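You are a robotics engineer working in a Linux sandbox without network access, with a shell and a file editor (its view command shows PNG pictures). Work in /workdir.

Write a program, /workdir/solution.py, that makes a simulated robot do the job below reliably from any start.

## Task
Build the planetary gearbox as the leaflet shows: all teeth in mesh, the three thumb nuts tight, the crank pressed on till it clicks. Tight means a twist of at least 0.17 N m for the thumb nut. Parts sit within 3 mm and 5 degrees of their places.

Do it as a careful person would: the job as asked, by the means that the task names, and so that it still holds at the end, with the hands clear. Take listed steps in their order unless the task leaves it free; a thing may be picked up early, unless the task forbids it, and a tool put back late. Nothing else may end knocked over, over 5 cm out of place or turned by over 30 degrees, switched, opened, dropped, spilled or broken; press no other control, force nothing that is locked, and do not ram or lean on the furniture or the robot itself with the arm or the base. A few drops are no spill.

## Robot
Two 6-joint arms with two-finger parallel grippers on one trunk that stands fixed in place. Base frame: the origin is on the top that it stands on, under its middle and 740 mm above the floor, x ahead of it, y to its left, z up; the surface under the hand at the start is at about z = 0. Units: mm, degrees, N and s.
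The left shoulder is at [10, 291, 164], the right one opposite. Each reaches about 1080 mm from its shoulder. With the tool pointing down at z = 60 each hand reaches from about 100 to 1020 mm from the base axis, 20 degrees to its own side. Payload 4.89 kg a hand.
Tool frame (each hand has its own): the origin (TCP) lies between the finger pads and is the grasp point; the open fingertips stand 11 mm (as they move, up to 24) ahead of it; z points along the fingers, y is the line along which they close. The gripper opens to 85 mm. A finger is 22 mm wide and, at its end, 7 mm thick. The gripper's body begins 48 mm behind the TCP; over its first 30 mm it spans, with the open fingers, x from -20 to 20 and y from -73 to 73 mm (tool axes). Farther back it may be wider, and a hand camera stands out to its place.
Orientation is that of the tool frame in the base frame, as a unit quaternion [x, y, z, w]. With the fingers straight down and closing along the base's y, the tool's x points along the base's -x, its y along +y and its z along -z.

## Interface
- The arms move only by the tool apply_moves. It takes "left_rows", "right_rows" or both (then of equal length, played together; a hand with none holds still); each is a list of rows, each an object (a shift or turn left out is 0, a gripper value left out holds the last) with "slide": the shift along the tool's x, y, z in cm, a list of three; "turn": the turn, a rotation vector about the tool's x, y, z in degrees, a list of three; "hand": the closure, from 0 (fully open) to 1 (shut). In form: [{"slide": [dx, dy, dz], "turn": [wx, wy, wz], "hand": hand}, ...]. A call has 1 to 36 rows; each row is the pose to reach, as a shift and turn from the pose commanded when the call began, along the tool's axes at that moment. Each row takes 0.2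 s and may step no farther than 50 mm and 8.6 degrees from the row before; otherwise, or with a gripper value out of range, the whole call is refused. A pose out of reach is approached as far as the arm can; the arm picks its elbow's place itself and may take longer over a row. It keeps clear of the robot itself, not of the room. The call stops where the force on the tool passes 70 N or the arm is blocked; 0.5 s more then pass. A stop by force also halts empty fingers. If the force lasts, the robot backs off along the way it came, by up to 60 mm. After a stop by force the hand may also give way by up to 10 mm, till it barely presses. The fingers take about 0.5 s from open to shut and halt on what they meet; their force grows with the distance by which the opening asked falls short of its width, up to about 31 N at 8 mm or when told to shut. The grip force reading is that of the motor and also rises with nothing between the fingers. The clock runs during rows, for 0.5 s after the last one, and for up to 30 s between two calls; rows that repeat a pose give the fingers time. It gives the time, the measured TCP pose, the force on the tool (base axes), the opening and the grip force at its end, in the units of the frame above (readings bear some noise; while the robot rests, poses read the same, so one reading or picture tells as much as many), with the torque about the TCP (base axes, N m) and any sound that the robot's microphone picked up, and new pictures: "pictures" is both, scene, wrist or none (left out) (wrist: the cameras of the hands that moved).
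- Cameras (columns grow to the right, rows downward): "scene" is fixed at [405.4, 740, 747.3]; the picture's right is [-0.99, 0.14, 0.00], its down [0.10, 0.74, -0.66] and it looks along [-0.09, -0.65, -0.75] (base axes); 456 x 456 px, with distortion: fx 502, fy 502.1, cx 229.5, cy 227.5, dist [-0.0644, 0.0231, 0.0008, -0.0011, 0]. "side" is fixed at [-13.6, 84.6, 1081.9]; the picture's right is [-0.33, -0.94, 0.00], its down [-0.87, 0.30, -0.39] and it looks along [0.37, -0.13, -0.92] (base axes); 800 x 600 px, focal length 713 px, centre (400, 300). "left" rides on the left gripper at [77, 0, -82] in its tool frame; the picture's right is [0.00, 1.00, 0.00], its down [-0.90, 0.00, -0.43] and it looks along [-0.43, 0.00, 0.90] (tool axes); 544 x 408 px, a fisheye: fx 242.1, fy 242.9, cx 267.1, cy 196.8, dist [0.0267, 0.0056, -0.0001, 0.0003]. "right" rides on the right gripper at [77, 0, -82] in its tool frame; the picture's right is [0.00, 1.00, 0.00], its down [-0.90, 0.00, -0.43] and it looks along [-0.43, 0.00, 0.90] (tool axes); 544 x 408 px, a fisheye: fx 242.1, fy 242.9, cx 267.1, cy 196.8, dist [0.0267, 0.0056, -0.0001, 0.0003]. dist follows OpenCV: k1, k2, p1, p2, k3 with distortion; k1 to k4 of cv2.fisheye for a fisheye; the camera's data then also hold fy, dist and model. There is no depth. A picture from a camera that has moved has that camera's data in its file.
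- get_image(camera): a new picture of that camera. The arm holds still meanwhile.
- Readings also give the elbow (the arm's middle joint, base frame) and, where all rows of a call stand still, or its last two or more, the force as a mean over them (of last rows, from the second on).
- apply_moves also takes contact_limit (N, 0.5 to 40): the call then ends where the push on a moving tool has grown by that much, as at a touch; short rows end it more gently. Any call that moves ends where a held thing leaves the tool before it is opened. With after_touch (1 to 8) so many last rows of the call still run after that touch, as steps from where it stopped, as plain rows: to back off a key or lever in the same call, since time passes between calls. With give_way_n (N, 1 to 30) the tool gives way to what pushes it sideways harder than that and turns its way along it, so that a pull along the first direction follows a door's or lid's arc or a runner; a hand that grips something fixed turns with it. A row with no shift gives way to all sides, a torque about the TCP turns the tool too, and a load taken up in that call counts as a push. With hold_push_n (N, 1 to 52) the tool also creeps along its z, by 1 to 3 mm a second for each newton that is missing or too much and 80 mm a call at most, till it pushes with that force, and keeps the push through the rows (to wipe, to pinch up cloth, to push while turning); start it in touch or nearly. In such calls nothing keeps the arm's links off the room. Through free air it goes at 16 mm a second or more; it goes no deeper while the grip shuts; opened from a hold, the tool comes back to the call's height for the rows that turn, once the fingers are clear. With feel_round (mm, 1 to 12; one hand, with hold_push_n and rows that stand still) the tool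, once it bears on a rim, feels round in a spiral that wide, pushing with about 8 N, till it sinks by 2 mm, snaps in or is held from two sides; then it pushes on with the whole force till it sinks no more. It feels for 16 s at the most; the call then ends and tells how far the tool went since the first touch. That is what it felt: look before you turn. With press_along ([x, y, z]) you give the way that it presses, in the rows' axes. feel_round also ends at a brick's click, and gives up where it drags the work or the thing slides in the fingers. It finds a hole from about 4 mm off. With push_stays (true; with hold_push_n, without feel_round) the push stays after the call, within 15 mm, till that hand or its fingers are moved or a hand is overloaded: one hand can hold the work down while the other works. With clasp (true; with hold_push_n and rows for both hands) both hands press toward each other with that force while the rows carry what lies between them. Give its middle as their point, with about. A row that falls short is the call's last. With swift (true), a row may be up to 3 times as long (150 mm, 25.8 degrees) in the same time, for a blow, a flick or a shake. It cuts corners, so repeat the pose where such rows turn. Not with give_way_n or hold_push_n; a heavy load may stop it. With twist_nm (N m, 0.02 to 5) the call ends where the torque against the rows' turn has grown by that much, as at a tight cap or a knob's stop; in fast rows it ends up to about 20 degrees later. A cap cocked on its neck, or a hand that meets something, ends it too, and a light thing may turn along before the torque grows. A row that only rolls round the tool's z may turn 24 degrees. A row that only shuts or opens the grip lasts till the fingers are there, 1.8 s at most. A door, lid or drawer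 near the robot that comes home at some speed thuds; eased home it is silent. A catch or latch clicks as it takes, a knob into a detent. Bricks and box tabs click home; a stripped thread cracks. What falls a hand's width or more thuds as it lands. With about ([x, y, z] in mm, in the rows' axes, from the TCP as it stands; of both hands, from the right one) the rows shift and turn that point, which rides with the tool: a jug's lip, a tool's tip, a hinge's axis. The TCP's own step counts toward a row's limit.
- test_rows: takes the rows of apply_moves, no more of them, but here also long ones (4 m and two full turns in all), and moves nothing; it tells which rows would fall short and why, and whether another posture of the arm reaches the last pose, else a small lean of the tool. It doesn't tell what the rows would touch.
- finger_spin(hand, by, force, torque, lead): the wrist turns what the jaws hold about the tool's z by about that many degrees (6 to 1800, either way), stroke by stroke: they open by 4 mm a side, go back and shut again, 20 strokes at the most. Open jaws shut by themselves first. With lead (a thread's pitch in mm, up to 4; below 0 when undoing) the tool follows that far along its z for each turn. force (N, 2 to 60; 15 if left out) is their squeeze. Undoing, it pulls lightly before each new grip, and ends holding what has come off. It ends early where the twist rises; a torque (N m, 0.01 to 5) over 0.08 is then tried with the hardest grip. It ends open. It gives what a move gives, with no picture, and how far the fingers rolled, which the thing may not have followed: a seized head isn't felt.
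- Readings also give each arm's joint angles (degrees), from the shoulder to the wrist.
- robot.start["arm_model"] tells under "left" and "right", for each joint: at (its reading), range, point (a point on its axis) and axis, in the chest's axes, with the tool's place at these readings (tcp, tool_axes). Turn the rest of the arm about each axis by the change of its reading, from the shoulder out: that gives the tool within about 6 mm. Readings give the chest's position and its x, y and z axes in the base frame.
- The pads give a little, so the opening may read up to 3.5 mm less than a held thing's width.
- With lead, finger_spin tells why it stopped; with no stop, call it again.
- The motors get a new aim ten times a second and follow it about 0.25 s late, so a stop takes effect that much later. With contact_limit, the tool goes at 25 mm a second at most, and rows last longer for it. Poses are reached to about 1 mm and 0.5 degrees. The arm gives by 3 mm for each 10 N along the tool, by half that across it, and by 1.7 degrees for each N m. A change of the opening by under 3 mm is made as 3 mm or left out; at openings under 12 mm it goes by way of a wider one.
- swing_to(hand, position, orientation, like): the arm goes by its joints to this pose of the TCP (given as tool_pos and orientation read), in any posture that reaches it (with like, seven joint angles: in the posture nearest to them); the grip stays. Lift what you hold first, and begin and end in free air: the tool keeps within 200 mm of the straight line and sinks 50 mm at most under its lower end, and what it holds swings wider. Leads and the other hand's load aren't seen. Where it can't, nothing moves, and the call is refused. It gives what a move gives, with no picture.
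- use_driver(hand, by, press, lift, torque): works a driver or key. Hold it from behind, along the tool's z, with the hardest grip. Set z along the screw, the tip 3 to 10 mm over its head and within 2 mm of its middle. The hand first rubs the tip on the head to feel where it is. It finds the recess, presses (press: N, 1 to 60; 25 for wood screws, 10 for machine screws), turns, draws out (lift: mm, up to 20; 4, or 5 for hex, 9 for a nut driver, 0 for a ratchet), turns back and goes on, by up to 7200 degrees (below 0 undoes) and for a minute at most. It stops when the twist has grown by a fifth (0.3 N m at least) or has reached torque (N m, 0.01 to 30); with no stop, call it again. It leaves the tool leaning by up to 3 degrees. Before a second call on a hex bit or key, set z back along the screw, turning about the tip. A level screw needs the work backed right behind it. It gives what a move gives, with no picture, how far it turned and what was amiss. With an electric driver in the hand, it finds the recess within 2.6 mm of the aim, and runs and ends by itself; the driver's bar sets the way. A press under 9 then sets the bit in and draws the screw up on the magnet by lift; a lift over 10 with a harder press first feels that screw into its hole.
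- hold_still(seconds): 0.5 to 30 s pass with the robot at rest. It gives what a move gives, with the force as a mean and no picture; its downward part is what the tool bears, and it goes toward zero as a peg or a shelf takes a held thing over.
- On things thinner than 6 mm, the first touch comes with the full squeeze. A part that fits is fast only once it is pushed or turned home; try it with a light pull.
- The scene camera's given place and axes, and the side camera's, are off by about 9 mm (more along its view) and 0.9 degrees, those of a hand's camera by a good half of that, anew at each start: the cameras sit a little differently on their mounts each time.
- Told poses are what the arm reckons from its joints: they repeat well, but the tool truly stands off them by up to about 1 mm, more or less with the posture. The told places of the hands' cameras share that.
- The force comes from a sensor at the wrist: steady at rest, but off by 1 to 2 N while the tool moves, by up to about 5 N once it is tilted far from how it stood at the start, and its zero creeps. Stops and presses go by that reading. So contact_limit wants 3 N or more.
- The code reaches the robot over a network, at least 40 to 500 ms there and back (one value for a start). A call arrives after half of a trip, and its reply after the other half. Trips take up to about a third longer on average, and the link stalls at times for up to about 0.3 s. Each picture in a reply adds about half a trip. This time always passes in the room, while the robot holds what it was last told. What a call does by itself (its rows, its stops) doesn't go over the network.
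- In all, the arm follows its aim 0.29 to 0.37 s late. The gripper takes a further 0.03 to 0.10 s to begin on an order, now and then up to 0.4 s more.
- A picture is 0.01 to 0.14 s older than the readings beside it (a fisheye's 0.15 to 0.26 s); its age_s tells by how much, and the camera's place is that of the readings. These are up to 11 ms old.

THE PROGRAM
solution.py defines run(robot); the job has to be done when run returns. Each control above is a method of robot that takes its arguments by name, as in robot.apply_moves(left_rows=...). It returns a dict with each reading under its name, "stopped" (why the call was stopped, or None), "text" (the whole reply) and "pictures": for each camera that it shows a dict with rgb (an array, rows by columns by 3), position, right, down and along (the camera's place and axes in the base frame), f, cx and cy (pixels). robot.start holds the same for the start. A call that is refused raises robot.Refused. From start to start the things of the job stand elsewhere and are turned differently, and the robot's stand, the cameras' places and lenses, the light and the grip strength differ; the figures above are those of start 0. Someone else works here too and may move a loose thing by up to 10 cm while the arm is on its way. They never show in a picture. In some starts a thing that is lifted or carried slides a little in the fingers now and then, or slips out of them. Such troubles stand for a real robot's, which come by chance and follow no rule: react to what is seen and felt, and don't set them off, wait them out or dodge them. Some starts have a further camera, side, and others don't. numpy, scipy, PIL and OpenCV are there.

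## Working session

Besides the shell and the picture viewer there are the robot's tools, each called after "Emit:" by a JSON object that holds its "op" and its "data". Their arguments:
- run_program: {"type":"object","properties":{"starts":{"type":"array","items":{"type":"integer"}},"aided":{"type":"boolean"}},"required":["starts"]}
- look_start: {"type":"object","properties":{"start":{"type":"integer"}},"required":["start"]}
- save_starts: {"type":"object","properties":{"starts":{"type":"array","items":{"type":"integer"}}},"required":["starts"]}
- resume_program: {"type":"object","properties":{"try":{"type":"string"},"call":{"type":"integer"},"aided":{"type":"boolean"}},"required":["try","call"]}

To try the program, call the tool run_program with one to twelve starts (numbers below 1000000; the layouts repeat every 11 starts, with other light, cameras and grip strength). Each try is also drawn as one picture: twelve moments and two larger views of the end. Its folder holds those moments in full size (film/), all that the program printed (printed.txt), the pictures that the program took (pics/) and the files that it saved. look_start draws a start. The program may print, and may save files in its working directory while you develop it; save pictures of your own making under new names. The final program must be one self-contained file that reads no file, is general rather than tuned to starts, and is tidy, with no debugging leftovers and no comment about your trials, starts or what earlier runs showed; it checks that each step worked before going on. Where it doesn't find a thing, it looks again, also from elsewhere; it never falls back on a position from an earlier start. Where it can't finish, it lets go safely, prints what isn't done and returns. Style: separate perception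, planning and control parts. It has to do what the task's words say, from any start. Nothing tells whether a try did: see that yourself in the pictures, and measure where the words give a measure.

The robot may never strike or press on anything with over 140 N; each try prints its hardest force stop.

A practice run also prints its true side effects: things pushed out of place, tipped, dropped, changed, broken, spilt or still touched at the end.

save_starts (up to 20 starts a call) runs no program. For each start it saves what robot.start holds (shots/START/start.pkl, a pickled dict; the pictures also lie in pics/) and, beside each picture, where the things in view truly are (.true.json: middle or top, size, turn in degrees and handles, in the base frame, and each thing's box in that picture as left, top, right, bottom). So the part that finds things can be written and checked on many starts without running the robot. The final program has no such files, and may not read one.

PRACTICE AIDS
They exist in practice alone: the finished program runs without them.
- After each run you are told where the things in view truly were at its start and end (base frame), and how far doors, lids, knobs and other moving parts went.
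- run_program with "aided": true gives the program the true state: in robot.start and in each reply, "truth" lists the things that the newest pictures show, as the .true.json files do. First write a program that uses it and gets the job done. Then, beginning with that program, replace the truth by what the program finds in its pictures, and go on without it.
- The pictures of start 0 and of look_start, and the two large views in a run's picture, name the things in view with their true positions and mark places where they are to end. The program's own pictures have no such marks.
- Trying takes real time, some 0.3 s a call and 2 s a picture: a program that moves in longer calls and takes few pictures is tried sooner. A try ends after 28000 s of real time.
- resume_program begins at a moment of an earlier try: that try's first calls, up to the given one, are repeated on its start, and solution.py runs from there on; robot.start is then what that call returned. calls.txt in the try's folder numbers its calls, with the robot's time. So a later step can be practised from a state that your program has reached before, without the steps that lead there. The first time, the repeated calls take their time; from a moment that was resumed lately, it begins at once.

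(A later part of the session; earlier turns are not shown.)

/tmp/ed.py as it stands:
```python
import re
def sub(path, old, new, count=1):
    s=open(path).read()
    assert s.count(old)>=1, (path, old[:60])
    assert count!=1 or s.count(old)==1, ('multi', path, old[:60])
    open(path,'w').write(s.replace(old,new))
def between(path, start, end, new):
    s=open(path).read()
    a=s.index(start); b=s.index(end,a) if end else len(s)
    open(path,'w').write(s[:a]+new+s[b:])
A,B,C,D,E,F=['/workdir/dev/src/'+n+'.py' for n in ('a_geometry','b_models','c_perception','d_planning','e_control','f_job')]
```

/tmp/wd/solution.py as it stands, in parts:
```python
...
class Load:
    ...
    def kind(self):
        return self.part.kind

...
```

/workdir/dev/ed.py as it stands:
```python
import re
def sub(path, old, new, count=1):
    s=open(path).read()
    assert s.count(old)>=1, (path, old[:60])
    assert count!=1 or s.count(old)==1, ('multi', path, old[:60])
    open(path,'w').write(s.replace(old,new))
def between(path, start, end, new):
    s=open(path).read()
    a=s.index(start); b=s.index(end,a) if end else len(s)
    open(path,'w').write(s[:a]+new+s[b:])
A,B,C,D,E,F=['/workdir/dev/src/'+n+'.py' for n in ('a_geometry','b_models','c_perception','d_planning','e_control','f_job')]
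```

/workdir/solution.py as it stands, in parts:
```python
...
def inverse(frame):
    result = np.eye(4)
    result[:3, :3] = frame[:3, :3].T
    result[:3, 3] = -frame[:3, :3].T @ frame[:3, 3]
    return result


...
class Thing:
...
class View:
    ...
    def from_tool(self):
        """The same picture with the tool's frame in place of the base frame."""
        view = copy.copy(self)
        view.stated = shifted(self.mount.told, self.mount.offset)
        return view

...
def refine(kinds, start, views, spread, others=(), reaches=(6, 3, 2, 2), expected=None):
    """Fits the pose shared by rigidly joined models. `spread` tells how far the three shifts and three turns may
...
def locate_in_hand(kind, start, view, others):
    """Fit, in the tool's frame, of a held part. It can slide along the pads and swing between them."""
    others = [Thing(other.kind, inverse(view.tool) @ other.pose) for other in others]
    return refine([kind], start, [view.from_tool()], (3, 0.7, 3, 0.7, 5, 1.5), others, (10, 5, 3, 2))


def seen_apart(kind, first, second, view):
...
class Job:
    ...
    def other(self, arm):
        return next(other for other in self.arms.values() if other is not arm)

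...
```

```bash
cd /workdir && cat dev/src/e_control.py; sed -n 1,290p dev/src/f_job.py
```

```text
# ======================================================================================================
# Control
# ======================================================================================================

THREAD_PITCH = 1.0
NUT_TORQUE = 0.23           # enough over what counts as tight, and under what would swing the loose base round


class Setback(Exception):
    """A step did not go as planned; it may be tried again."""


class Arm:
    """One arm with its gripper, camera and wrist sensor."""
    MOST_ROWS = 36

    def __init__(self, robot, hand):
        self.robot, self.hand = robot, hand
        self.chain = Chain(robot.start['arm_model'][hand], np.array(robot.start['chest position']))
        self._read(robot.start)
        self.aim = self.tool        # the pose last commanded, from which the rows of a call count
        self.mount = Mount(inverse(self.tool) @ camera_pose(self._picture()))

    def _read(self, reply):
        self.reply = reply
        self.tool = pose(reply[self.hand + '_tool_pos'])
        self.tool[:3, :3] = Rotation.from_quat(reply[self.hand + '_orientation']).as_matrix()
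        self.opening = reply[self.hand + '_grip_width']
        self.burden = -reply[self.hand + '_contact_force'][2]
        self.joints = np.delete(reply[self.hand + '_joint angles'], 2)

    def _call(self, control, **arguments):
        try:
            return control(**arguments)
        except self.robot.Refused as refusal:
            raise Setback(f'the {self.hand} arm refused an order ({refusal})') from refusal

    def _picture(self):
        return self._call(self.robot.get_image, camera=self.hand)['pictures'][self.hand]

    def _rows(self, poses, **extras):
        rows, turn = [], np.zeros(3)
        for target in poses:
            step = inverse(self.aim) @ target
            turn = continued(turn_of(step), turn)
            rows.append(dict(slide=(step[:3, 3] / 10).tolist(), turn=turn.tolist(), **extras))
        return {self.hand + '_rows': rows}

    def reaches(self, path):
        """Whether the robot finds the whole path within reach and clear of itself."""
        spaced = path[::-1][::len(path) // self.MOST_ROWS + 1][::-1]
        return 'fall short' not in self._call(self.robot.test_rows, **self._rows(spaced))['text']

    def follow(self, path, closure=None, **options):
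        """Moves through the poses. Returns whether the arm got to the end without being stopped."""
        extras = {} if closure is None else {'hand': float(np.clip(closure, 0.0, 1.0))}
        for first in range(0, len(path), self.MOST_ROWS):
            poses = path[first:first + self.MOST_ROWS]
            self._read(self._call(self.robot.apply_moves, **self._rows(poses, **extras), **options))
            if self.reply['stopped'] or 'out of reach' in self.reply['text']:
                self._halt(poses)
                return False
            self.aim = poses[-1]
        return True

    def _halt(self, poses):
        """Notes the pose that stays commanded after a call has ended early."""
        if "row's line" in self.reply['text']:
            self.aim = nearest_on_path([self.aim, *poses], self.tool)
        else:
            self.aim = self.tool
        if 'left the tool' in self.reply['text']:
            raise Setback(f'a part slipped out of the {self.hand} hand')

    def travel(self, path, opening=None):
        """Moves through free air and comes to rest."""
        if not self.follow(path + path[-1:] * 2, None if opening is None else 1.0 - opening / 85.0):
            raise Setback(f'the {self.hand} arm was stopped on its way')
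        # The arm lands round the commanded pose at random; what is left over time is an error in `aim`.
        shift, turn = (self.tool - self.aim)[:3, 3], turn_of(self.tool @ inverse(self.aim))
        share = 1.0 if max(np.linalg.norm(shift), np.linalg.norm(turn)) > 1.2 else 0.3
        self.aim = shifted(turned_about(self.aim, self.aim[:3, 3], share * turn), share * shift)

    def rise_to(self, z):
        for _ in range(2):
            if self.aim[2, 3] < z - 2.0:
                self.travel(line(self.aim, at_height(self.aim, z), 12.0))

    def feel(self, goal, limit, step):
        """Moves straight toward the goal till the push grows by `limit`. Returns whether it got there."""
        return self.follow(line(self.aim, goal, step), contact_limit=limit)

    def push(self, force):
        """Pushes along the fingers with this force. Returns whether that made something click."""
        self.follow([self.aim] * 8, hold_push_n=force)
        self.aim = self.tool
        return any(sound in str(self.reply.get('heard')) for sound in ('snap', 'click'))

    def feel_round(self):
        """Pushes lightly while feeling for a hole. Returns whether the held part sank or is held by one."""
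        self.follow([self.aim] * 8, hold_push_n=9.0, feel_round=2.5)
        self.aim = self.tool
        return 'sank' in (self.reply['stopped'] or '')

    def spin(self, by):
        """Turns a nut down its thread. Returns whether it has the twist asked for."""
        self._read(self._call(self.robot.finger_spin, hand=self.hand, by=by, torque=NUT_TORQUE, lead=THREAD_PITCH))
        self.aim = self.tool
        return 'torque asked for' in (self.reply['stopped'] or '')

    def set_opening(self, opening):
        self.follow([self.aim], 1.0 - opening / 85.0)

    def shut(self):
        self.follow([self.aim], 1.0)

    def holds(self, width):
        return -3.5 < self.opening - width < 2.5

    def look(self, screens):
        return View(self._picture(), self.mount, self.tool, self.opening, screens)


# ======================================================================================================
# The job
# ======================================================================================================

STEPS = (RING, CARRIER, PLANET, PLANET, PLANET, SUN, SPACER, SPACER, SPACER, BRIDGE, NUT, NUT, NUT, CRANK)
MOST_SETBACKS, MOST_ROUNDS = 9, 30      # for each step
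SURVEY_HEIGHT = 330.0       # with the fingertips over the leaflet's top
SURVEY_STOPS = ((520, 330, 0), (540, 90, 0), (290, 90, -15), (320, 330, -15), (360, 540, 0))       # x, y, lean
BASE_VIEWS = ((0, 0, 260, 0), (60, 35, 200, 10), (120, -35, 200, 0),        # yaw, aim aside, distance, slant
              (0, 0, 180, 15), (-60, -35, 200, 10), (-120, 35, 200, 0))
OVER_GEARBOX = 82.0         # height of a part's underside while the last pictures are taken
MESH_HEIGHT = 30.0          # where a gear's underside rests while its teeth stand on other teeth
CRANK_PUSHES = (32.0, 42.0)
TROUBLES = (Setback, ValueError, cv2.error)     # the last two come of pictures in which a fit has nothing to go by


@dataclass
class Fitting:
    """How a part goes down onto its seat."""
    entry: float                    # height of its underside where it first meets the gearbox
    rest: float                     # and where it comes to rest
    slack: float = 2.0              # how much higher it may seem to be then
    tries: tuple = ((0, 0, 0),)     # shifts in x and y and turns, for one try after the other
    centred: bool = True            # whether the hand is over its middle, so that it stays level when pushed


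GEAR_TRIES = tuple((0, 0, turn) for turn in (0.0, 5.0, -5.0, 10.0, -10.0, 15.0))
POST_TRIES = ((0, 0, 0), (1.3, 0, 0), (-1.3, 0, 0), (0, 1.3, 0), (0, -1.3, 0))
STUD_TRIES = ((0, 0, 0), (0, 0, 1.2), (0, 0, -1.2))
FITTINGS = {
    RING: Fitting(58.0, 10.0, tries=STUD_TRIES + POST_TRIES[1:], centred=False),
    CARRIER: Fitting(40.0, 10.0, tries=POST_TRIES, centred=False),
    PLANET: Fitting(38.0, 18.0, tries=GEAR_TRIES),
    SUN: Fitting(42.0, 18.0, tries=GEAR_TRIES),
    SPACER: Fitting(58.0, 30.0),
    BRIDGE: Fitting(69.0, 45.0, tries=STUD_TRIES),
    NUT: Fitting(58.0, 55.6, slack=1.0),
    CRANK: Fitting(70.0, 61.0, tries=((0, 0, 0), (0, 0, 6.0), (0, 0, -6.0))),
}


def is_seated(part, scene):
    """Whether a part sits where the next one of its kind belongs."""
    seat = nearest_seat(part.kind, scene, part.pose)
    return (flat_distance(seat[:3, 3], part.pose[:3, 3]) < 2.5 and tilt_of(part.pose) < 5.0
            and abs(part.pose[2, 3] - seat[2, 3]) < FITTINGS[part.kind].rest - seat[2, 3] + 2.5
            and (part.kind.period == 0 or abs(wrap(yaw_of(seat) - yaw_of(part.pose))) < 8.0))


@dataclass(eq=False)
class Load:
    """A part in a hand."""
    arm: Arm
    kind: Kind
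    grip: Grip
    pose: np.ndarray        # in the tool's frame
    seen: np.ndarray        # the same as the camera makes it out, which is a little off
    place: np.ndarray       # the pose in which it can be put down on the table

    @property
    def points(self):
        return Thing(self.kind, self.pose).points

    @property
    def height(self):
        return (self.arm.tool @ self.pose)[2, 3]

    def tool_for(self, place):
        return place @ inverse(self.pose)


class Job:
    def __init__(self, robot):
        self.arms = {hand: Arm(robot, hand) for hand in HANDS}
        self.scene = None
        self.calibrated = False
        self.load = None
        self.lost_at = None         # where to begin looking for a missing part
        self.rounds, self.setbacks, self.dead_ends = Counter(), Counter(), defaultdict(list)        # for each step

    # ---- Moving and looking --------------------------------------------------------------------------

    def other(self, arm):
        return next(other for other in self.arms.values() if other is not arm)

    @staticmethod
    def parking(arm):
        return tool_down((480.0, 520.0 * arm.chain.side, SURVEY_HEIGHT))

    @staticmethod
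    def links(arm, tool):
        joints = arm.chain.joints(tool)
        return np.vstack([*arm.chain.balls(arm.joints if joints is None else joints), beads(tool, (0, 0, -30), (0, 0, -90), 85)])

    def room(self, arm, without=None, other_parked=False):
        other = self.other(arm)
        return Room(arm.chain, self.scene.without(without), self.scene.leaflet,
                    self.links(other, self.parking(other) if other_parked else other.aim),
                    self.dead_ends[self.progress, arm.hand])

    def route(self, arm, goal, opening=None):
        routes = self.room(arm).routes(arm.aim, goal, max(arm.opening, opening or 0.0), self.load)
        return next((path for path in itertools.islice(routes, 8) if arm.reaches(path)), None)

    def go(self, arm, goal, opening=None):
        """Takes the hand to the goal by a clear path."""
        path = self.route(arm, goal, opening)
        if path is None:
            self.dead_ends[self.progress, arm.hand].append(goal)
            raise Setback(f'the {arm.hand} arm has no clear path')
        arm.travel(path, opening)

    def park(self, arm):
        if np.linalg.norm((arm.aim - self.parking(arm))[:3, 3]) > 20.0:
            self.go(arm, self.parking(arm))

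    def use(self, hand):
        """Parks the other arm and returns this one."""
        self.park(self.other(self.arms[hand]))
        return self.arms[hand]

    def look(self, arm):
        return arm.look(np.vstack([arm.chain.balls(arm.joints)[0], self.links(self.other(arm), self.other(arm).aim)]))

    def look_at(self, arm, point, yaw, distance, slant=5.0):
        viewpoints = self.room(arm).viewpoints(point, yaw, distance, arm.opening, self.load, slant)
        path = next(filter(None, (self.route(arm, tool) for tool in itertools.islice(viewpoints, 6))), None)
        if path is None:
            raise Setback(f'the {arm.hand} camera has no view of the place')
        arm.travel(path)
        return self.look(arm)

    def arm_near(self, point):
        """The arm that is out already, unless the point lies well over on the other side."""
        out = max(self.arms.values(), key=lambda arm: flat_distance(arm.aim[:3, 3], self.parking(arm)[:3, 3]))
        return self.use((out if point[1] * out.chain.side > -150.0 else self.other(out)).hand)

    # ---- Taking stock --------------------------------------------------------------------------------

    def survey(self):
        """Pictures of the whole table, taken from above everything."""
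        views = []
        for arm in self.arms.values():
            if self.scene is not None:
                self.park(arm)
            arm.rise_to(SURVEY_HEIGHT)
        for arm in self.arms.values():
            arm.travel(sweep(arm.chain, arm.aim, self.parking(arm)) or line(arm.aim, self.parking(arm)), 85.0)
        for arm in self.arms.values():
            for x, y, lean in SURVEY_STOPS:
                arm.travel(sweep(arm.chain, arm.aim, tool_down((x, y * arm.chain.side, SURVEY_HEIGHT), 0.0, lean)))
                views.append(self.look(arm))
            arm.travel(sweep(arm.chain, arm.aim, self.parking(arm)))
        return views

    def look_round(self, place, distance):
        """Pictures of a place from above and from two sides. If they show the gearbox, it is followed in them."""
        arm = self.arm_near(place)
        yaw = tool_yaw(arm.aim)
        views = [self.look_at(arm, place, yaw + turn, distance, slant) for turn, slant in ((0, 5), (90, 28), (-90, 28))]
        if flat_distance(place, self.scene.base[:3, 3]) < 100.0 and not self.scene.track(views):
            self.find_gearbox(arm)
        return views

    def look_round_base(self, arm):
        return [self.look_at(arm, self.scene.base[:3, 3] + aside * heading(yaw + 90.0), yaw, distance, slant)
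                for yaw, aside, distance, slant in BASE_VIEWS]

    def take_stock(self):
        """Finds the leaflet, the base and the parts, and calibrates both cameras on the base."""
        views = self.survey()
        self.scene = Scene(locate_leaflet(views).pose)
        found = self.scene.find(BASE, views)
        if not found:
            raise Setback('the base is nowhere to be seen')
        self.scene.base = upright(*found[0][0].place[:2])
        for hand in HANDS:
            arm = self.use(hand)
            close = self.look_round_base(arm)
            align(arm.mount, close)
            plate = calibrate(arm.mount, close, self.scene.base)
            studs = locate_studs(plate.pose, close)
            note('calib', hand, arm.mount.told[:3, 3], arm.mount.offset, plate.support, arm.mount.correction[:3, 3], turn_of(arm.mount.correction), show(studs.pose), studs.support)
            if min(plate.support, studs.support) < 0.55:
                arm.mount.correction = np.eye(4)
                raise Setback(f'the {hand} camera could not be calibrated on the base')
            self.scene.base = at_height(studs.pose, 0.0)
        self.scene.leaflet = leaflet_balls(locate_leaflet(views).pose)
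        self.scene.update(views, doubtful=False)
        self.calibrated = True

    def find_gearbox(self, arm):
        self.scene.find_gearbox(self.look_at(arm, self.scene.base[:3, 3], tool_yaw(arm.aim), 280.0))

    def track_gearbox(self, arm, views):
        """Returns whether the views show the gearbox where it was; if they do not, looks for it from higher up."""
        if self.scene.track(views, self.load):
            return True
        if not self.scene.mounted():
            raise Setback('the base is not where it was')
        self.find_gearbox(arm)
        return False

    def measure_base(self):
        """Finds the bare base and its studs anew."""
        arm = self.arm_near(self.scene.base[:3, 3])
        self.find_gearbox(arm)
        studs = locate_studs(self.scene.base, self.look_round_base(arm), self.scene.parts)
        note('measured base', show(studs.pose), studs.support)
        if studs.support > 0.5:
            self.scene.base = at_height(studs.pose, 0.0)

    def examine(self, kind, place):
        """Makes out how a part lies that may have fallen over, and notes it if it is there."""
        views = self.look_round(place, 165.0 + kind.solid.radius / 3)
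        fit = locate_anywhere(kind, place, self.scene.known_to(views), self.scene.things())
        note('examined', kind.name, place, fit and (show(fit.pose), round(fit.support, 2), fit.count))
        if fit is None:
            return
        part = Thing(kind, fit.pose)
        if is_seated(part, self.scene):
            part = Thing(kind, levelled(fit.pose, max(fit.pose[2, 3], SEAT_HEIGHTS[kind])), mounted=True)
        self.scene.parts.append(part)

    def search(self, kind):
        """Looks for a missing part: round where it was lost, round the gearbox, and then all over the table."""
        places = [self.scene.base[:3, 3], None]
        if self.lost_at is not None and flat_distance(self.lost_at, places[0]) > 60.0:
            places.insert(0, self.lost_at * (1, 1, 0))
        self.lost_at = None
        for place in places:
            views = self.survey() if place is None else self.look_round(place, 270.0)
            self.scene.update(views)
            spots = strange_spots(kind, self.scene.known_to(views), self.scene.hiding_places())
            while self.scene.missing(kind) > 0 and (spot := next(spots, None)) is not None:
                self.examine(kind, spot)
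            if self.scene.missing(kind) <= 0:
                return
        raise Setback(f'a {kind.name} is nowhere to be seen')

    # ---- Picking up and putting down -----------------------------------------------------------------

    def surroundings(self, part):
        """For each hand, what it has to keep clear of when it handles the part, and where it is now."""
        return ({hand: self.room(arm, part, True) for hand, arm in self.arms.items()},
                {hand: arm.aim for hand, arm in self.arms.items()})

    def plan(self, part):
        plan = plan_step(part, self.scene, *self.surroundings(part))
        if plan is None:
            part.doubtful = True
            raise Setback(f'there is no way to bring the {part.kind.name} to its seat')
        note('plan', part.kind.name, plan.hand, plan.mounts, 'part', show(part.pose), 'pick yaw', round(tool_yaw(part.pose @ plan.grip.tool)), 'tilt', round(180 - tilt_of(part.pose @ plan.grip.tool)), 'goal', show(plan.goal), 'tilt', round(180 - tilt_of(plan.goal @ plan.grip.tool)))
        return plan

    def forget(self, part):
        self.lost_at = part.centre
        if part in self.scene.parts:
            self.scene.parts.remove(part)

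    def lose(self, part):
        self.forget(part)
        return Setback(f'the {part.kind.name} is not where it was')

    def inspect(self, part):
        """Looks at the part from above, turned as the hand will take it. Returns the plan and the view."""
        plan = self.plan(part)
        for _ in range(3):
            arm, yaw = self.use(plan.hand), tool_yaw(part.pose @ plan.grip.tool)
            view = self.look_at(arm, part.centre, yaw, 190.0 if part.kind in (RING, BRIDGE) else 165.0)
            fit = locate_again(part, view, self.scene.without(part))
            note('top fit', show(fit.pose), round(fit.support, 2), fit.count)
            if fit.support < 0.5:
                raise self.lose(part)
            part.pose = fit.pose
            self.scene.update([view])
            plan = self.plan(part)
            if plan.hand == arm.hand and abs(wrap(tool_yaw(part.pose @ plan.grip.tool) - yaw)) < 35.0:
                break
        return plan, view

    def pick(self, part):
        """Takes the part up. Returns the plan for it."""
        plan, view = self.inspect(part)
        arm, grip = self.use(plan.hand), plan.grip
        self.go(arm, shifted(part.pose @ grip.tool, HOVER * UP), grip.opening)
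        close = self.look(arm)
        others = self.scene.without(part)
```

```bash
cd /workdir && sed -n 290,582p dev/src/f_job.py
```

```text
        others = self.scene.without(part)
        fit = refine([part.kind], part.pose, [view, close], (3, 3, 0.8, 0.01, 0.01, 3), others)
        still = refine([part.kind], fit.pose, [close], (0.5, 0.5, 0.3, 0.01, 0.01, 0.5), others, (2,))
        note('both fit', show(fit.pose), round(fit.support, 2), fit.count, 'close', round(still.support, 2), still.count)
        if min(fit.support, still.support) < 0.4:
            raise self.lose(part)
        part.pose = at_height(fit.pose, part.pose[2, 3])
        tool, unladen = part.pose @ grip.tool, arm.burden
        arm.feel(tool, 6.0, 4.0)
        if arm.tool[2, 3] > tool[2, 3] + 2.0:
            raise self.lose(part)
        arm.shut()
        view = self.look(arm)
        in_tool = inverse(view.tool) @ part.pose
        in_tool = shifted(in_tool, (0.0, -(in_tool @ grip.tool)[1, 3], 0.0))     # the fingers have centred it
        seen = locate_in_hand(part.kind, in_tool, view, others)
        note('gripped', arm.opening, grip.width, 'seen', (seen.pose - in_tool)[:3, 3], turn_of(seen.pose @ inverse(in_tool)), round(seen.support, 2), seen.count, 'apart', round(seen_apart(part.kind, in_tool, seen.pose, view), 2))
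        if not arm.holds(grip.width) or (plan.mounts and seen_apart(part.kind, in_tool, seen.pose, view) > 1.0 + self.tolerance):
            arm.set_opening(grip.opening)
            part.doubtful = True
            raise Setback(f'the {part.kind.name} does not sit in the fingers as it should')
        if part.points[:, 2].min() > 5.0 and not self.comes_free(arm, unladen):
            arm.set_opening(grip.opening)
            self.forget(part)
            raise Setback(f'the {part.kind.name} is held fast by something')
        self.scene.parts.remove(part)
        self.load = Load(arm, part.kind, grip, in_tool, seen.pose, part.pose if plan.mounts else plan.goal)
        arm.rise_to(tool[2, 3] + HOVER)
        return plan

    @staticmethod
    def comes_free(arm, unladen):
        """Lifts a gripped part a little, and sets it back if that takes more than its own weight."""
        start = arm.aim
        arm.travel(line(start, shifted(start, 6.0 * UP), 3.0))
        if arm.burden - unladen < 3.0:
            return True
        arm.travel(line(arm.aim, start, 3.0))
        return False

    def check_load(self, view):
        """Makes sure that the part still sits in the fingers as it did."""
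        load = self.load
        fit = locate_in_hand(load.kind, load.seen, view, self.scene.gearbox())
        apart = seen_apart(load.kind, load.seen, fit.pose, view)
        note('in hand', (fit.pose - load.seen)[:3, 3], turn_of(fit.pose @ inverse(load.seen)), round(fit.support, 2), fit.count, 'apart', round(apart, 2))
        if not load.arm.holds(load.grip.width) or (fit.support > 0.55 and apart > self.tolerance):
            raise Setback(f'the {load.kind.name} has slid in the fingers')

    def put_down(self):
        """Sets the held part on the table by touch."""
        load, arm = self.load, self.load.arm
        tool = load.tool_for(load.place)
        self.go(arm, shifted(tool, HOVER * UP))
        if arm.feel(shifted(tool, 6.0 * UP), 5.0, 4.0):
            arm.feel(shifted(tool, -6.0 * UP), 3.0, 0.8)
        self.release(load.grip.width + 12.0, Thing(load.kind, load.place, doubtful=True))

    def release(self, opening, part):
        arm = self.load.arm
        arm.set_opening(opening)
        self.scene.parts.append(part)
        self.load = None
        arm.rise_to(max(arm.aim[2, 3] + HOVER, 110.0))

    # ---- Mounting ------------------------------------------------------------------------------------

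    def line_up(self, plan):
        """Brings the part over its seat. Returns the seat."""
        load, arm = self.load, self.load.arm
        seat = partial(nearest_seat, load.kind, self.scene, plan.goal)
        for _ in range(3):
            sight = at_height(seat(), max(20.0, plan.goal[2, 3]))[:3, 3]
            views = [self.look_at(arm, sight, tool_yaw(load.tool_for(seat())), 165.0)]
            self.check_load(views[0])
            if self.track_gearbox(arm, views):
                self.go(arm, load.tool_for(at_height(seat(), OVER_GEARBOX)))
                views.append(self.look(arm))
                self.check_load(views[1])
                if self.track_gearbox(arm, views):
                    return seat()
        raise Setback('the gearbox cannot be made out')

    def lower(self, seat):
        """Lets the part down by touch. Returns the pose in which it sits."""
        load, arm, fitting = self.load, self.load.arm, FITTINGS[self.load.kind]

        def sinks(slack):
            arm.feel(shifted(arm.aim, (fitting.rest - 3.0 - load.height) * UP), 5.0, 1.0)
            note('stopped at', round(load.height, 2), (arm.tool @ load.pose - seat)[:2, 3])
            return load.height < fitting.rest + slack

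        def on_teeth():
            return load.kind in (PLANET, SUN) and abs(load.height - MESH_HEIGHT) < 2.5

        def on_rim():
            return not on_teeth() and (fitting.centred or load.height < fitting.entry - 1.2)

        place = at_height(seat, fitting.entry + 3.0)
        for x, y, turn in fitting.tries:
            arm.feel(load.tool_for(upright(*(place[:3, 3] + (x, y, 0.0)), yaw_of(seat) + turn)), 5.0, 4.0)
            if sinks(fitting.slack) or (on_rim() and sinks(4.5 if arm.feel_round() else fitting.slack)):
                return upright(*seat[:2, 3], fitting.rest, yaw_of(seat) + turn)
            if on_teeth():
                self.lift(load.height + 3.0)
                place = arm.aim @ load.pose
                continue
            self.lift(fitting.entry + 3.0)
            if load.kind in (PLANET, SUN):
                break
        raise Setback(f'the {load.kind.name} does not go down onto its seat')

    def lift(self, height):
        """Sets the held part level, so that it does not jam, and draws it up till its underside is this high."""
        load, arm = self.load, self.load.arm
        here = arm.aim @ load.pose
        level, raised = (load.tool_for(levelled(here, z)) for z in (here[2, 3], height))
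        arm.travel(line(arm.aim, level, turn_step=2.0) + line(level, raised, 6.0))

    def confirm(self, arm, part):
        """Checks from above that a mounted part is in its place. Returns how the picture shows it."""
        view = self.look(arm)
        if not self.track_gearbox(arm, [view]):
            raise Setback('the gearbox is not where it was')
        fit = refine([part.kind], part.pose, [view], (1.0, 1.0, 3, 0.01, 0.01, 4), self.scene.without(part))
        note('seated', part.kind.name, (fit.pose - part.pose)[:3, 3], round(wrap(yaw_of(fit.pose) - yaw_of(part.pose)), 1), round(fit.support, 2), fit.count)
        if fit.support < 0.3 or fit.pose[2, 3] > FITTINGS[part.kind].rest + 4.5:
            raise self.lose(part)
        return levelled(fit.pose, max(fit.pose[2, 3], SEAT_HEIGHTS[part.kind]))

    def mount(self, plan):
        """Puts the held part into the gearbox."""
        arm = self.load.arm
        part = Thing(self.load.kind, self.lower(self.line_up(plan)), mounted=True)
        if part.kind is NUT:
            arm.spin(360.0)
        self.release(max(arm.opening, plan.grip.width + 7.0), part)
        self.confirm(arm, part)

    def work_on(self, kind):
        """Does the next thing that a part of this kind needs: finds it, sees how it lies, moves it or mounts it."""
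        part = min(self.scene.loose(kind), key=lambda part: flat_distance(part.centre, self.scene.base[:3, 3]), default=None)
        if part is None or (self.lost_at is not None and self.scene.missing(kind) > 0):
            self.search(kind)
        elif part.doubtful:
            self.forget(part)
            self.examine(kind, part.centre)
        else:
            if kind is RING and self.setbacks[self.progress]:
                self.measure_base()
            if kind is CRANK and part.standing:
                self.find_square()
            plan = self.pick(part)
            self.mount(plan) if plan.mounts else self.put_down()

    def find_square(self):
        """Finds how the square end of the sun's shaft is turned."""
        sun = self.scene.mounted(SUN)[0]
        end = transform(sun.pose, (SQUARE_FOOT + 5.0) * UP)
        arm = self.arm_near(end)
        views = [self.look_at(arm, end, yaw, 130.0, 29.0) for yaw in (-45.0, 45.0)]
        if not self.track_gearbox(arm, views):
            raise Setback('the gearbox is not where it was')
        sun.pose = locate_square(sun.pose, views)

    # ---- Making fast ---------------------------------------------------------------------------------

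    def hover_over(self, part):
        """Brings an empty hand over a mounted part and sees where that is. Returns the arm and the grip."""
        rooms, tools = self.surroundings(part)
        plan = plan_mounting(part.pose, seatings(part.kind, [part.pose], rooms), rooms, tools)
        if plan is None:
            raise Setback(f'no hand can get at the {part.kind.name}')
        arm = self.use(plan.hand)
        self.go(arm, shifted(part.pose @ plan.grip.tool, HOVER * UP), plan.grip.opening)
        part.pose = self.confirm(arm, part)
        return arm, plan.grip

    def tighten(self, nut):
        """Runs a nut down till it has the twist asked for and is seen to sit on the bridge."""
        tight = False
        for _ in range(6):
            arm, grip = self.hover_over(nut)
            if tight and nut.pose[2, 3] < SEAT_HEIGHTS[NUT] + 2.0:
                nut.fast = True
                return
            if not arm.feel(nut.pose @ grip.tool, 6.0, 4.0):
                raise Setback('the fingers do not get round the thumb nut')
            tight = arm.spin(1080.0)
            arm.set_opening(grip.opening)
            arm.rise_to(arm.aim[2, 3] + HOVER)
        raise Setback('the thumb nut does not get tight')

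    def press_home(self, crank):
        """Presses on the crank's hub with the shut fingers till it clicks."""
        arm, grip = self.hover_over(crank)
        arm.shut()
        top = at_height(crank.pose @ grip.tool, crank.pose[2, 3] + CRANK_HUB + fingertip_reach(0.0))
        arm.feel(shifted(top, 5.0 * UP), 5.0, 4.0)
        arm.feel(shifted(top, -4.0 * UP), 4.0, 1.5)
        clicked = any(arm.push(force) for force in CRANK_PUSHES)
        arm.rise_to(arm.aim[2, 3] + HOVER)
        if not clicked:
            raise Setback('the crank has not clicked')
        crank.fast = True
        self.confirm(arm, crank)

    # ---- The whole job -------------------------------------------------------------------------------

    @property
    def progress(self):
        """How many parts are mounted, and how many of them are fast."""
        mounted = self.scene.mounted() if self.calibrated else []
        return len(mounted), sum(part.fast for part in mounted)

    @property
    def tolerance(self):
        """How far a held part may seem to have moved; more each time that this has been a reason to start again."""
        return 1.0 + 0.3 * self.setbacks[self.progress]

    def unfastened(self):
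        return [part for part in self.scene.mounted() if part.kind in (NUT, CRANK) and not part.fast]

    def advance(self):
        """Takes the next step. Returns whether there was one left."""
        if not self.calibrated:
            self.take_stock()
        elif self.unfastened():
            part = self.unfastened()[0]
            (self.tighten if part.kind is NUT else self.press_home)(part)
        elif self.progress[0] < len(STEPS):
            self.work_on(STEPS[self.progress[0]])
        else:
            for arm in self.arms.values():
                self.park(arm)
            return False
        return True

    def recover(self):
        """Brings the hands up and empties them."""
        load = self.load
        if load is not None and not load.arm.holds(load.grip.width):
            self.lost_at, self.load = transform(load.arm.tool, load.points.mean(0)), None
            load.arm.set_opening(load.grip.width + 7.0)
        if self.load is not None:
            load.arm.rise_to(load.arm.tool[2, 3] + OVER_GEARBOX - load.height)
            self.put_down()
        for arm in self.arms.values():
            with suppress(Setback):     # next to its own foot, an arm cannot always go straight up
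                arm.rise_to(120.0)

    def build(self):
        """Takes step after step, and each again after a setback. Returns whether the gearbox is finished."""
        unsettled = False
        while self.setbacks[self.progress] < MOST_SETBACKS and self.rounds[self.progress] < MOST_ROUNDS:
            self.rounds[self.progress] += 1
            try:
                if unsettled:
                    self.recover()
                unsettled = False
                note('=====', self.progress, STEPS[min(self.progress[0], 13)].name, checkpoint(self))
                if not self.advance():
                    return True
            except TROUBLES as setback:
                print(f'Setback: {setback}.')
                note('SETBACK', setback, checkpoint(self), '' if isinstance(setback, Setback) else _tb.format_exc())
                self.setbacks[self.progress] += 1
                unsettled = True
        return False

    def give_up(self):
        """Lets go of what is held, gets the hands clear and tells what is left to do."""
        for action in (self.recover, self.let_go, *(partial(self.park, arm) for arm in self.arms.values() if self.scene)):
            with suppress(*TROUBLES):
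                action()
        left = [f'mount a {kind.name}' for kind in STEPS[self.progress[0]:]]
        left += [f'make a {part.kind.name} fast' for part in self.unfastened()] if self.calibrated else []
        print('Not done:', ', '.join(left) or 'get the hands clear')

    def let_go(self):
        """Sets a held part down right where it is."""
        if self.load is not None:
            arm = self.load.arm
            arm.feel(shifted(arm.aim, -(self.load.height + 5.0) * UP), 4.0, 3.0)
            self.release(self.load.grip.opening, Thing(self.load.kind, arm.tool @ self.load.pose))


def run(robot):
    job = Job(robot)
    if job.build():
        print('The gearbox is built.')
    else:
        job.give_up()
```

```bash
cd /workdir && ls && ls tries 2>/dev/null | tail -40 | tr '\n' ' '; cat dev/tail.py; cat dev/build.py; cat dev/tr.sh
```

```text
dev
pics
runs
shots
solution.py
start0


# ---------------- DEV ONLY ----------------
import pickle as _pk, time as _time, traceback as _tb, os as _os
np.set_printoptions(suppress=True, precision=2, linewidth=170)
def show(T): return f'{T[:3,3].round(2)} yaw {yaw_of(T):.2f} tilt {tilt_of(T):.2f}'
def _pack(r):
    r = dict(r)
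    if r.get('pictures'):
        r['pictures'] = {k: {**p, 'rgb': cv2.imencode('.png', np.asarray(p['rgb']), [cv2.IMWRITE_PNG_COMPRESSION, 1])[1]} for k, p in r['pictures'].items()}
    return r
class _Recorder:
    def __init__(s, robot):
        s._r = robot; s.start = robot.start; s.Refused = robot.Refused; s.log = []; s.trace = open('trace.txt', 'w')
    def __getattr__(s, name):
        if name.startswith('_'): raise AttributeError(name)
        def call(**kw):
            try:
                r = getattr(s._r, name)(**kw)
            except s.Refused as e:
                s.log.append((name, kw, {'refused': str(e)})); print(len(s.log), name, 'REFUSED', e, file=s.trace); raise
            s.log.append((name, kw, _pack(r)))
            h = kw.get('hand') or kw.get('camera') or ('left' if 'left_rows' in kw else 'right')
            opts = {k: (len(v) if k.endswith('_rows') else v) for k, v in kw.items()}
            line_ = f'{len(s.log)} {name} {opts}'
            if h + '_tool_pos' in r and name != 'test_rows':
                line_ += f" t={r['clock']} p={r[h+'_tool_pos']} F={r[h+'_contact_force']} M={r[h+'_wrist_torque']} w={r[h+'_grip_width']} g={r[h+'_gripper_force']}"
            notes = [l for l in r.get('text', '').split('\n') if l and l != r.get('stopped') and 'joints allow' not in l and not l.startswith(('left_', 'right_', 'clock', 'chest'))]
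            print(line_, ('STOP ' + str(r['stopped'])) if r.get('stopped') else '', ' | '.join(notes)[:400] if name != 'get_image' else '', file=s.trace, flush=True)
            return r
        return call
_REC = None
def note(*a):
    if _REC is not None and hasattr(_REC, 'trace'): print('   #', *a, file=_REC.trace, flush=True)
    else: print('   #', *a)
_main = run
class _TimeUp(BaseException): pass
def _watch(tid, done, limit=float(_os.environ.get('WATCH', 5000))):
    import ctypes
    t0 = _time.time(); n = -1; last = t0
    while not done.wait(2.0):
        now = _time.time()
        if len(_REC.log) != n: n = len(_REC.log); last = now
        if now - t0 > limit or now - last > 400:
            ctypes.pythonapi.PyThreadState_SetAsyncExc(ctypes.c_ulong(tid), ctypes.py_object(_TimeUp))
            if not done.wait(120): _os._exit(3)
def run(robot):
    global _REC
    import threading
    _REC = _Recorder(robot); t0 = _time.time(); done = threading.Event()
    threading.Thread(target=_watch, args=(threading.get_ident(), done), daemon=True).start()
    try:
        _main(_REC)
    except (Exception, _TimeUp):
        print(_tb.format_exc()); note(_tb.format_exc())
    finally:
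        done.set()
        _pk.dump((_pack(robot.start), _REC.log), open('rec.pkl', 'wb'))
        print('calls', len(_REC.log), 'real', round(_time.time() - t0), 'cpu', round(_time.process_time()))
def checkpoint(job):
    if job.scene is None: return ''
    n = len(getattr(_REC, 'log', [])) + _OFFSET; L = job.load
    d = dict(leaflet=job.scene.leaflet, base=job.scene.base, parts=[(p.kind.name, p.pose, p.mounted, p.fast, p.doubtful) for p in job.scene.parts],
             arms={h: {k: v for k, v in vars(a).items() if k not in ('robot', 'reply', 'chain', 'mount')} for h, a in job.arms.items()},
             mounts={h: (a.mount.told, a.mount.offset, a.mount.correction) for h, a in job.arms.items()}, n=n,
             load=None if L is None else (L.arm.hand, L.kind.name, L.place, (L.grip.tool, L.grip.width, L.grip.cost, L.grip.play), L.pose, L.seen),
             extra={k: v for k, v in vars(job).items() if k not in ('arms', 'scene', 'load')}, start=_START or {**_REC.start, 'pictures': {}})
    if hasattr(_REC, 'trace'): _pk.dump(d, open(f'ck{n}.pkl', 'wb'))
    return f'checkpoint {n}'
_OFFSET = 0; _START = None
def restore(robot, path):
    global _OFFSET, _START
    d = _pk.load(open(path, 'rb')); _OFFSET = d['n']; _START = {**d['start'], 'pictures': {}}
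    job = Job.__new__(Job); job.arms = {}; job.load = job.lost_at = None; job.calibrated = True; job.setbacks = Counter(); job.rounds = Counter(); job.dead_ends = defaultdict(list); vars(job).update(d.get('extra', {}))
    KK = {k.name: k for k in LOOSE_KINDS}
    for h in HANDS:
        a = job.arms[h] = Arm.__new__(Arm); vars(a).update(d['arms'][h]); a.robot = robot; a.mount = Mount(*d['mounts'][h])
        a.chain = Chain(d['start']['arm_model'][h], np.array(d['start']['chest position']))
    job.scene = Scene(np.eye(4)); job.scene.leaflet = d['leaflet']; job.scene.base = d['base']
    job.scene.parts = [Thing(KK[n], *r) for n, *r in d['parts']]
    if d.get('load'):
        h, n, p, g, lp, ls = d['load']; job.load = Load(job.arms[h], KK[n], Grip(*g), lp, ls, p)
    return job
"""build.py [final | experiment.py]: concatenates src (+ experiment + dev tail) into solution.py"""
import sys,glob,re
src=''.join(open(f).read() for f in sorted(glob.glob('/workdir/dev/src/*.py')))
if sys.argv[1:]==['final']:
    src=''.join(l for l in src.splitlines(True) if not re.match(r'\s*note\(',l))
else:
    for f in sys.argv[1:]: src+='\n\n'+open(f).read()
    src+=open('/workdir/dev/tail.py').read()
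compile(src,'solution.py','exec')
open('/workdir/solution.py','w').write(src); print(len(src.splitlines()),'lines')
#!/bin/bash
# tr.sh RUN [from] [to]: compact trace
f=$(ls -d /workdir/runs/$1*|head -1)/trace.txt
grep -v "test_rows.*every row" $f | awk -v a=${2:-0} -v b=${3:-99999} '{ if ($1 ~ /^[0-9]+$/) n=$1; if (n>=a && n<=b) print }' | sed "s/apply_moves //; s/'//g; s/_rows//; s/get_image {camera: /pic /; s/contact_limit/cl/" | sed -E "s/ ?(left|right) joints allow a turn about the tools z of: \[[^]]*\]//g; s/the force on the tool changed by as much as was asked; the commanded pose now lies on the rows line, as far along as the tool got/TOUCH/; s/stopped in row/row/" | cut -c1-${W:-230}
```

```bash
cd /workdir && ls runs | tail -32 | tr '\n' ' '; echo; for d in runs/022* runs/023*; do echo "$(basename $d): $(grep -c . $d/printed.txt) $(grep Setback $d/printed.txt | sed 's/Setback: //' | tr '\n' '|' | cut -c1-400)"; done
```

```text
021_start4 021_start6 022_start110 022_start111 022_start112 022_start113 022_start114 022_start115 022_start116 022_start117 022_start118 022_start119 022_start120 023_start121 023_start122 023_start123 023_start124 023_start125 023_start126 023_start127 023_start128 023_start129 023_start130 023_start131 024_start132 024_start133 024_start134 024_start135 024_start136 024_start137 024_start138 024_start139 
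022_start110: 4 a part slipped out of the left hand.|the bearing bridge has slid in the fingers.|
022_start111: 3 the thumb nut is not where it was.|
022_start112: 3 the planet gear does not sit in the fingers as it should.|
022_start113: 3 the planet gear does not sit in the fingers as it should.|
022_start114: 3 a ring gear is nowhere to be seen.|
022_start115: 3 the planet gear is not where it was.|
022_start116: 3 the planet carrier has slid in the fingers.|
022_start117: 2 
022_start118: 4 the planet gear is not where it was.|the thumb nut has slid in the fingers.|
022_start119: 12 the spacer has slid in the fingers.|the right arm has no clear path.|the right arm has no clear path.|the right arm has no clear path.|the right arm has no clear path.|the right arm has no clear path.|the right arm has no clear path.|the right arm has no clear path.|the right arm has no clear path.|the right arm has no clear path.|
022_start120: 5 a part slipped out of the left hand.|the sun gear is not where it was.|the crank does not sit in the fingers as it should.|
023_start121: 2 
023_start122: 4 the ring gear has slid in the fingers.|a part slipped out of the right hand.|
023_start123: 2 
023_start124: 3 the thumb nut is not where it was.|
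023_start125: 3 the ring gear has slid in the fingers.|
023_start126: 2 
023_start127: 3 the planet carrier is not where it was.|
023_start128: 5 a part slipped out of the left hand.|a part slipped out of the right hand.|the thumb nut has slid in the fingers.|
023_start129: 4 the ring gear is not where it was.|the bearing bridge has slid in the fingers.|
023_start130: 2 
023_start131: 3 the spacer has slid in the fingers.|
```

```bash
cd /workdir && python - <<'E'
exec(open('/workdir/dev/ed.py').read())
sub(C,"""    others = [Thing(other.kind, inverse(view.tool) @ other.pose) for other in others]
    return refine([kind], start, [view.from_tool()], (3, 0.7, 3, 0.7, 5, 1.5), others, (10, 5, 3, 2))
""","""    others = [Thing(other.kind, inverse(view.tool) @ other.pose) for other in others]
    reaches = (4, 3, 2) if kind.colour == 'black' else (10, 5, 3, 2)       # the fingers are black too
    return refine([kind], start, [view.from_tool()], (3, 0.7, 3, 0.7, 5, 1.5), others, reaches)
""")
E
python dev/build.py && python dev/off/names.py solution.py
```

```text
2425 lines
undefined set()
unused ['restore']
unknown attrs set()
```

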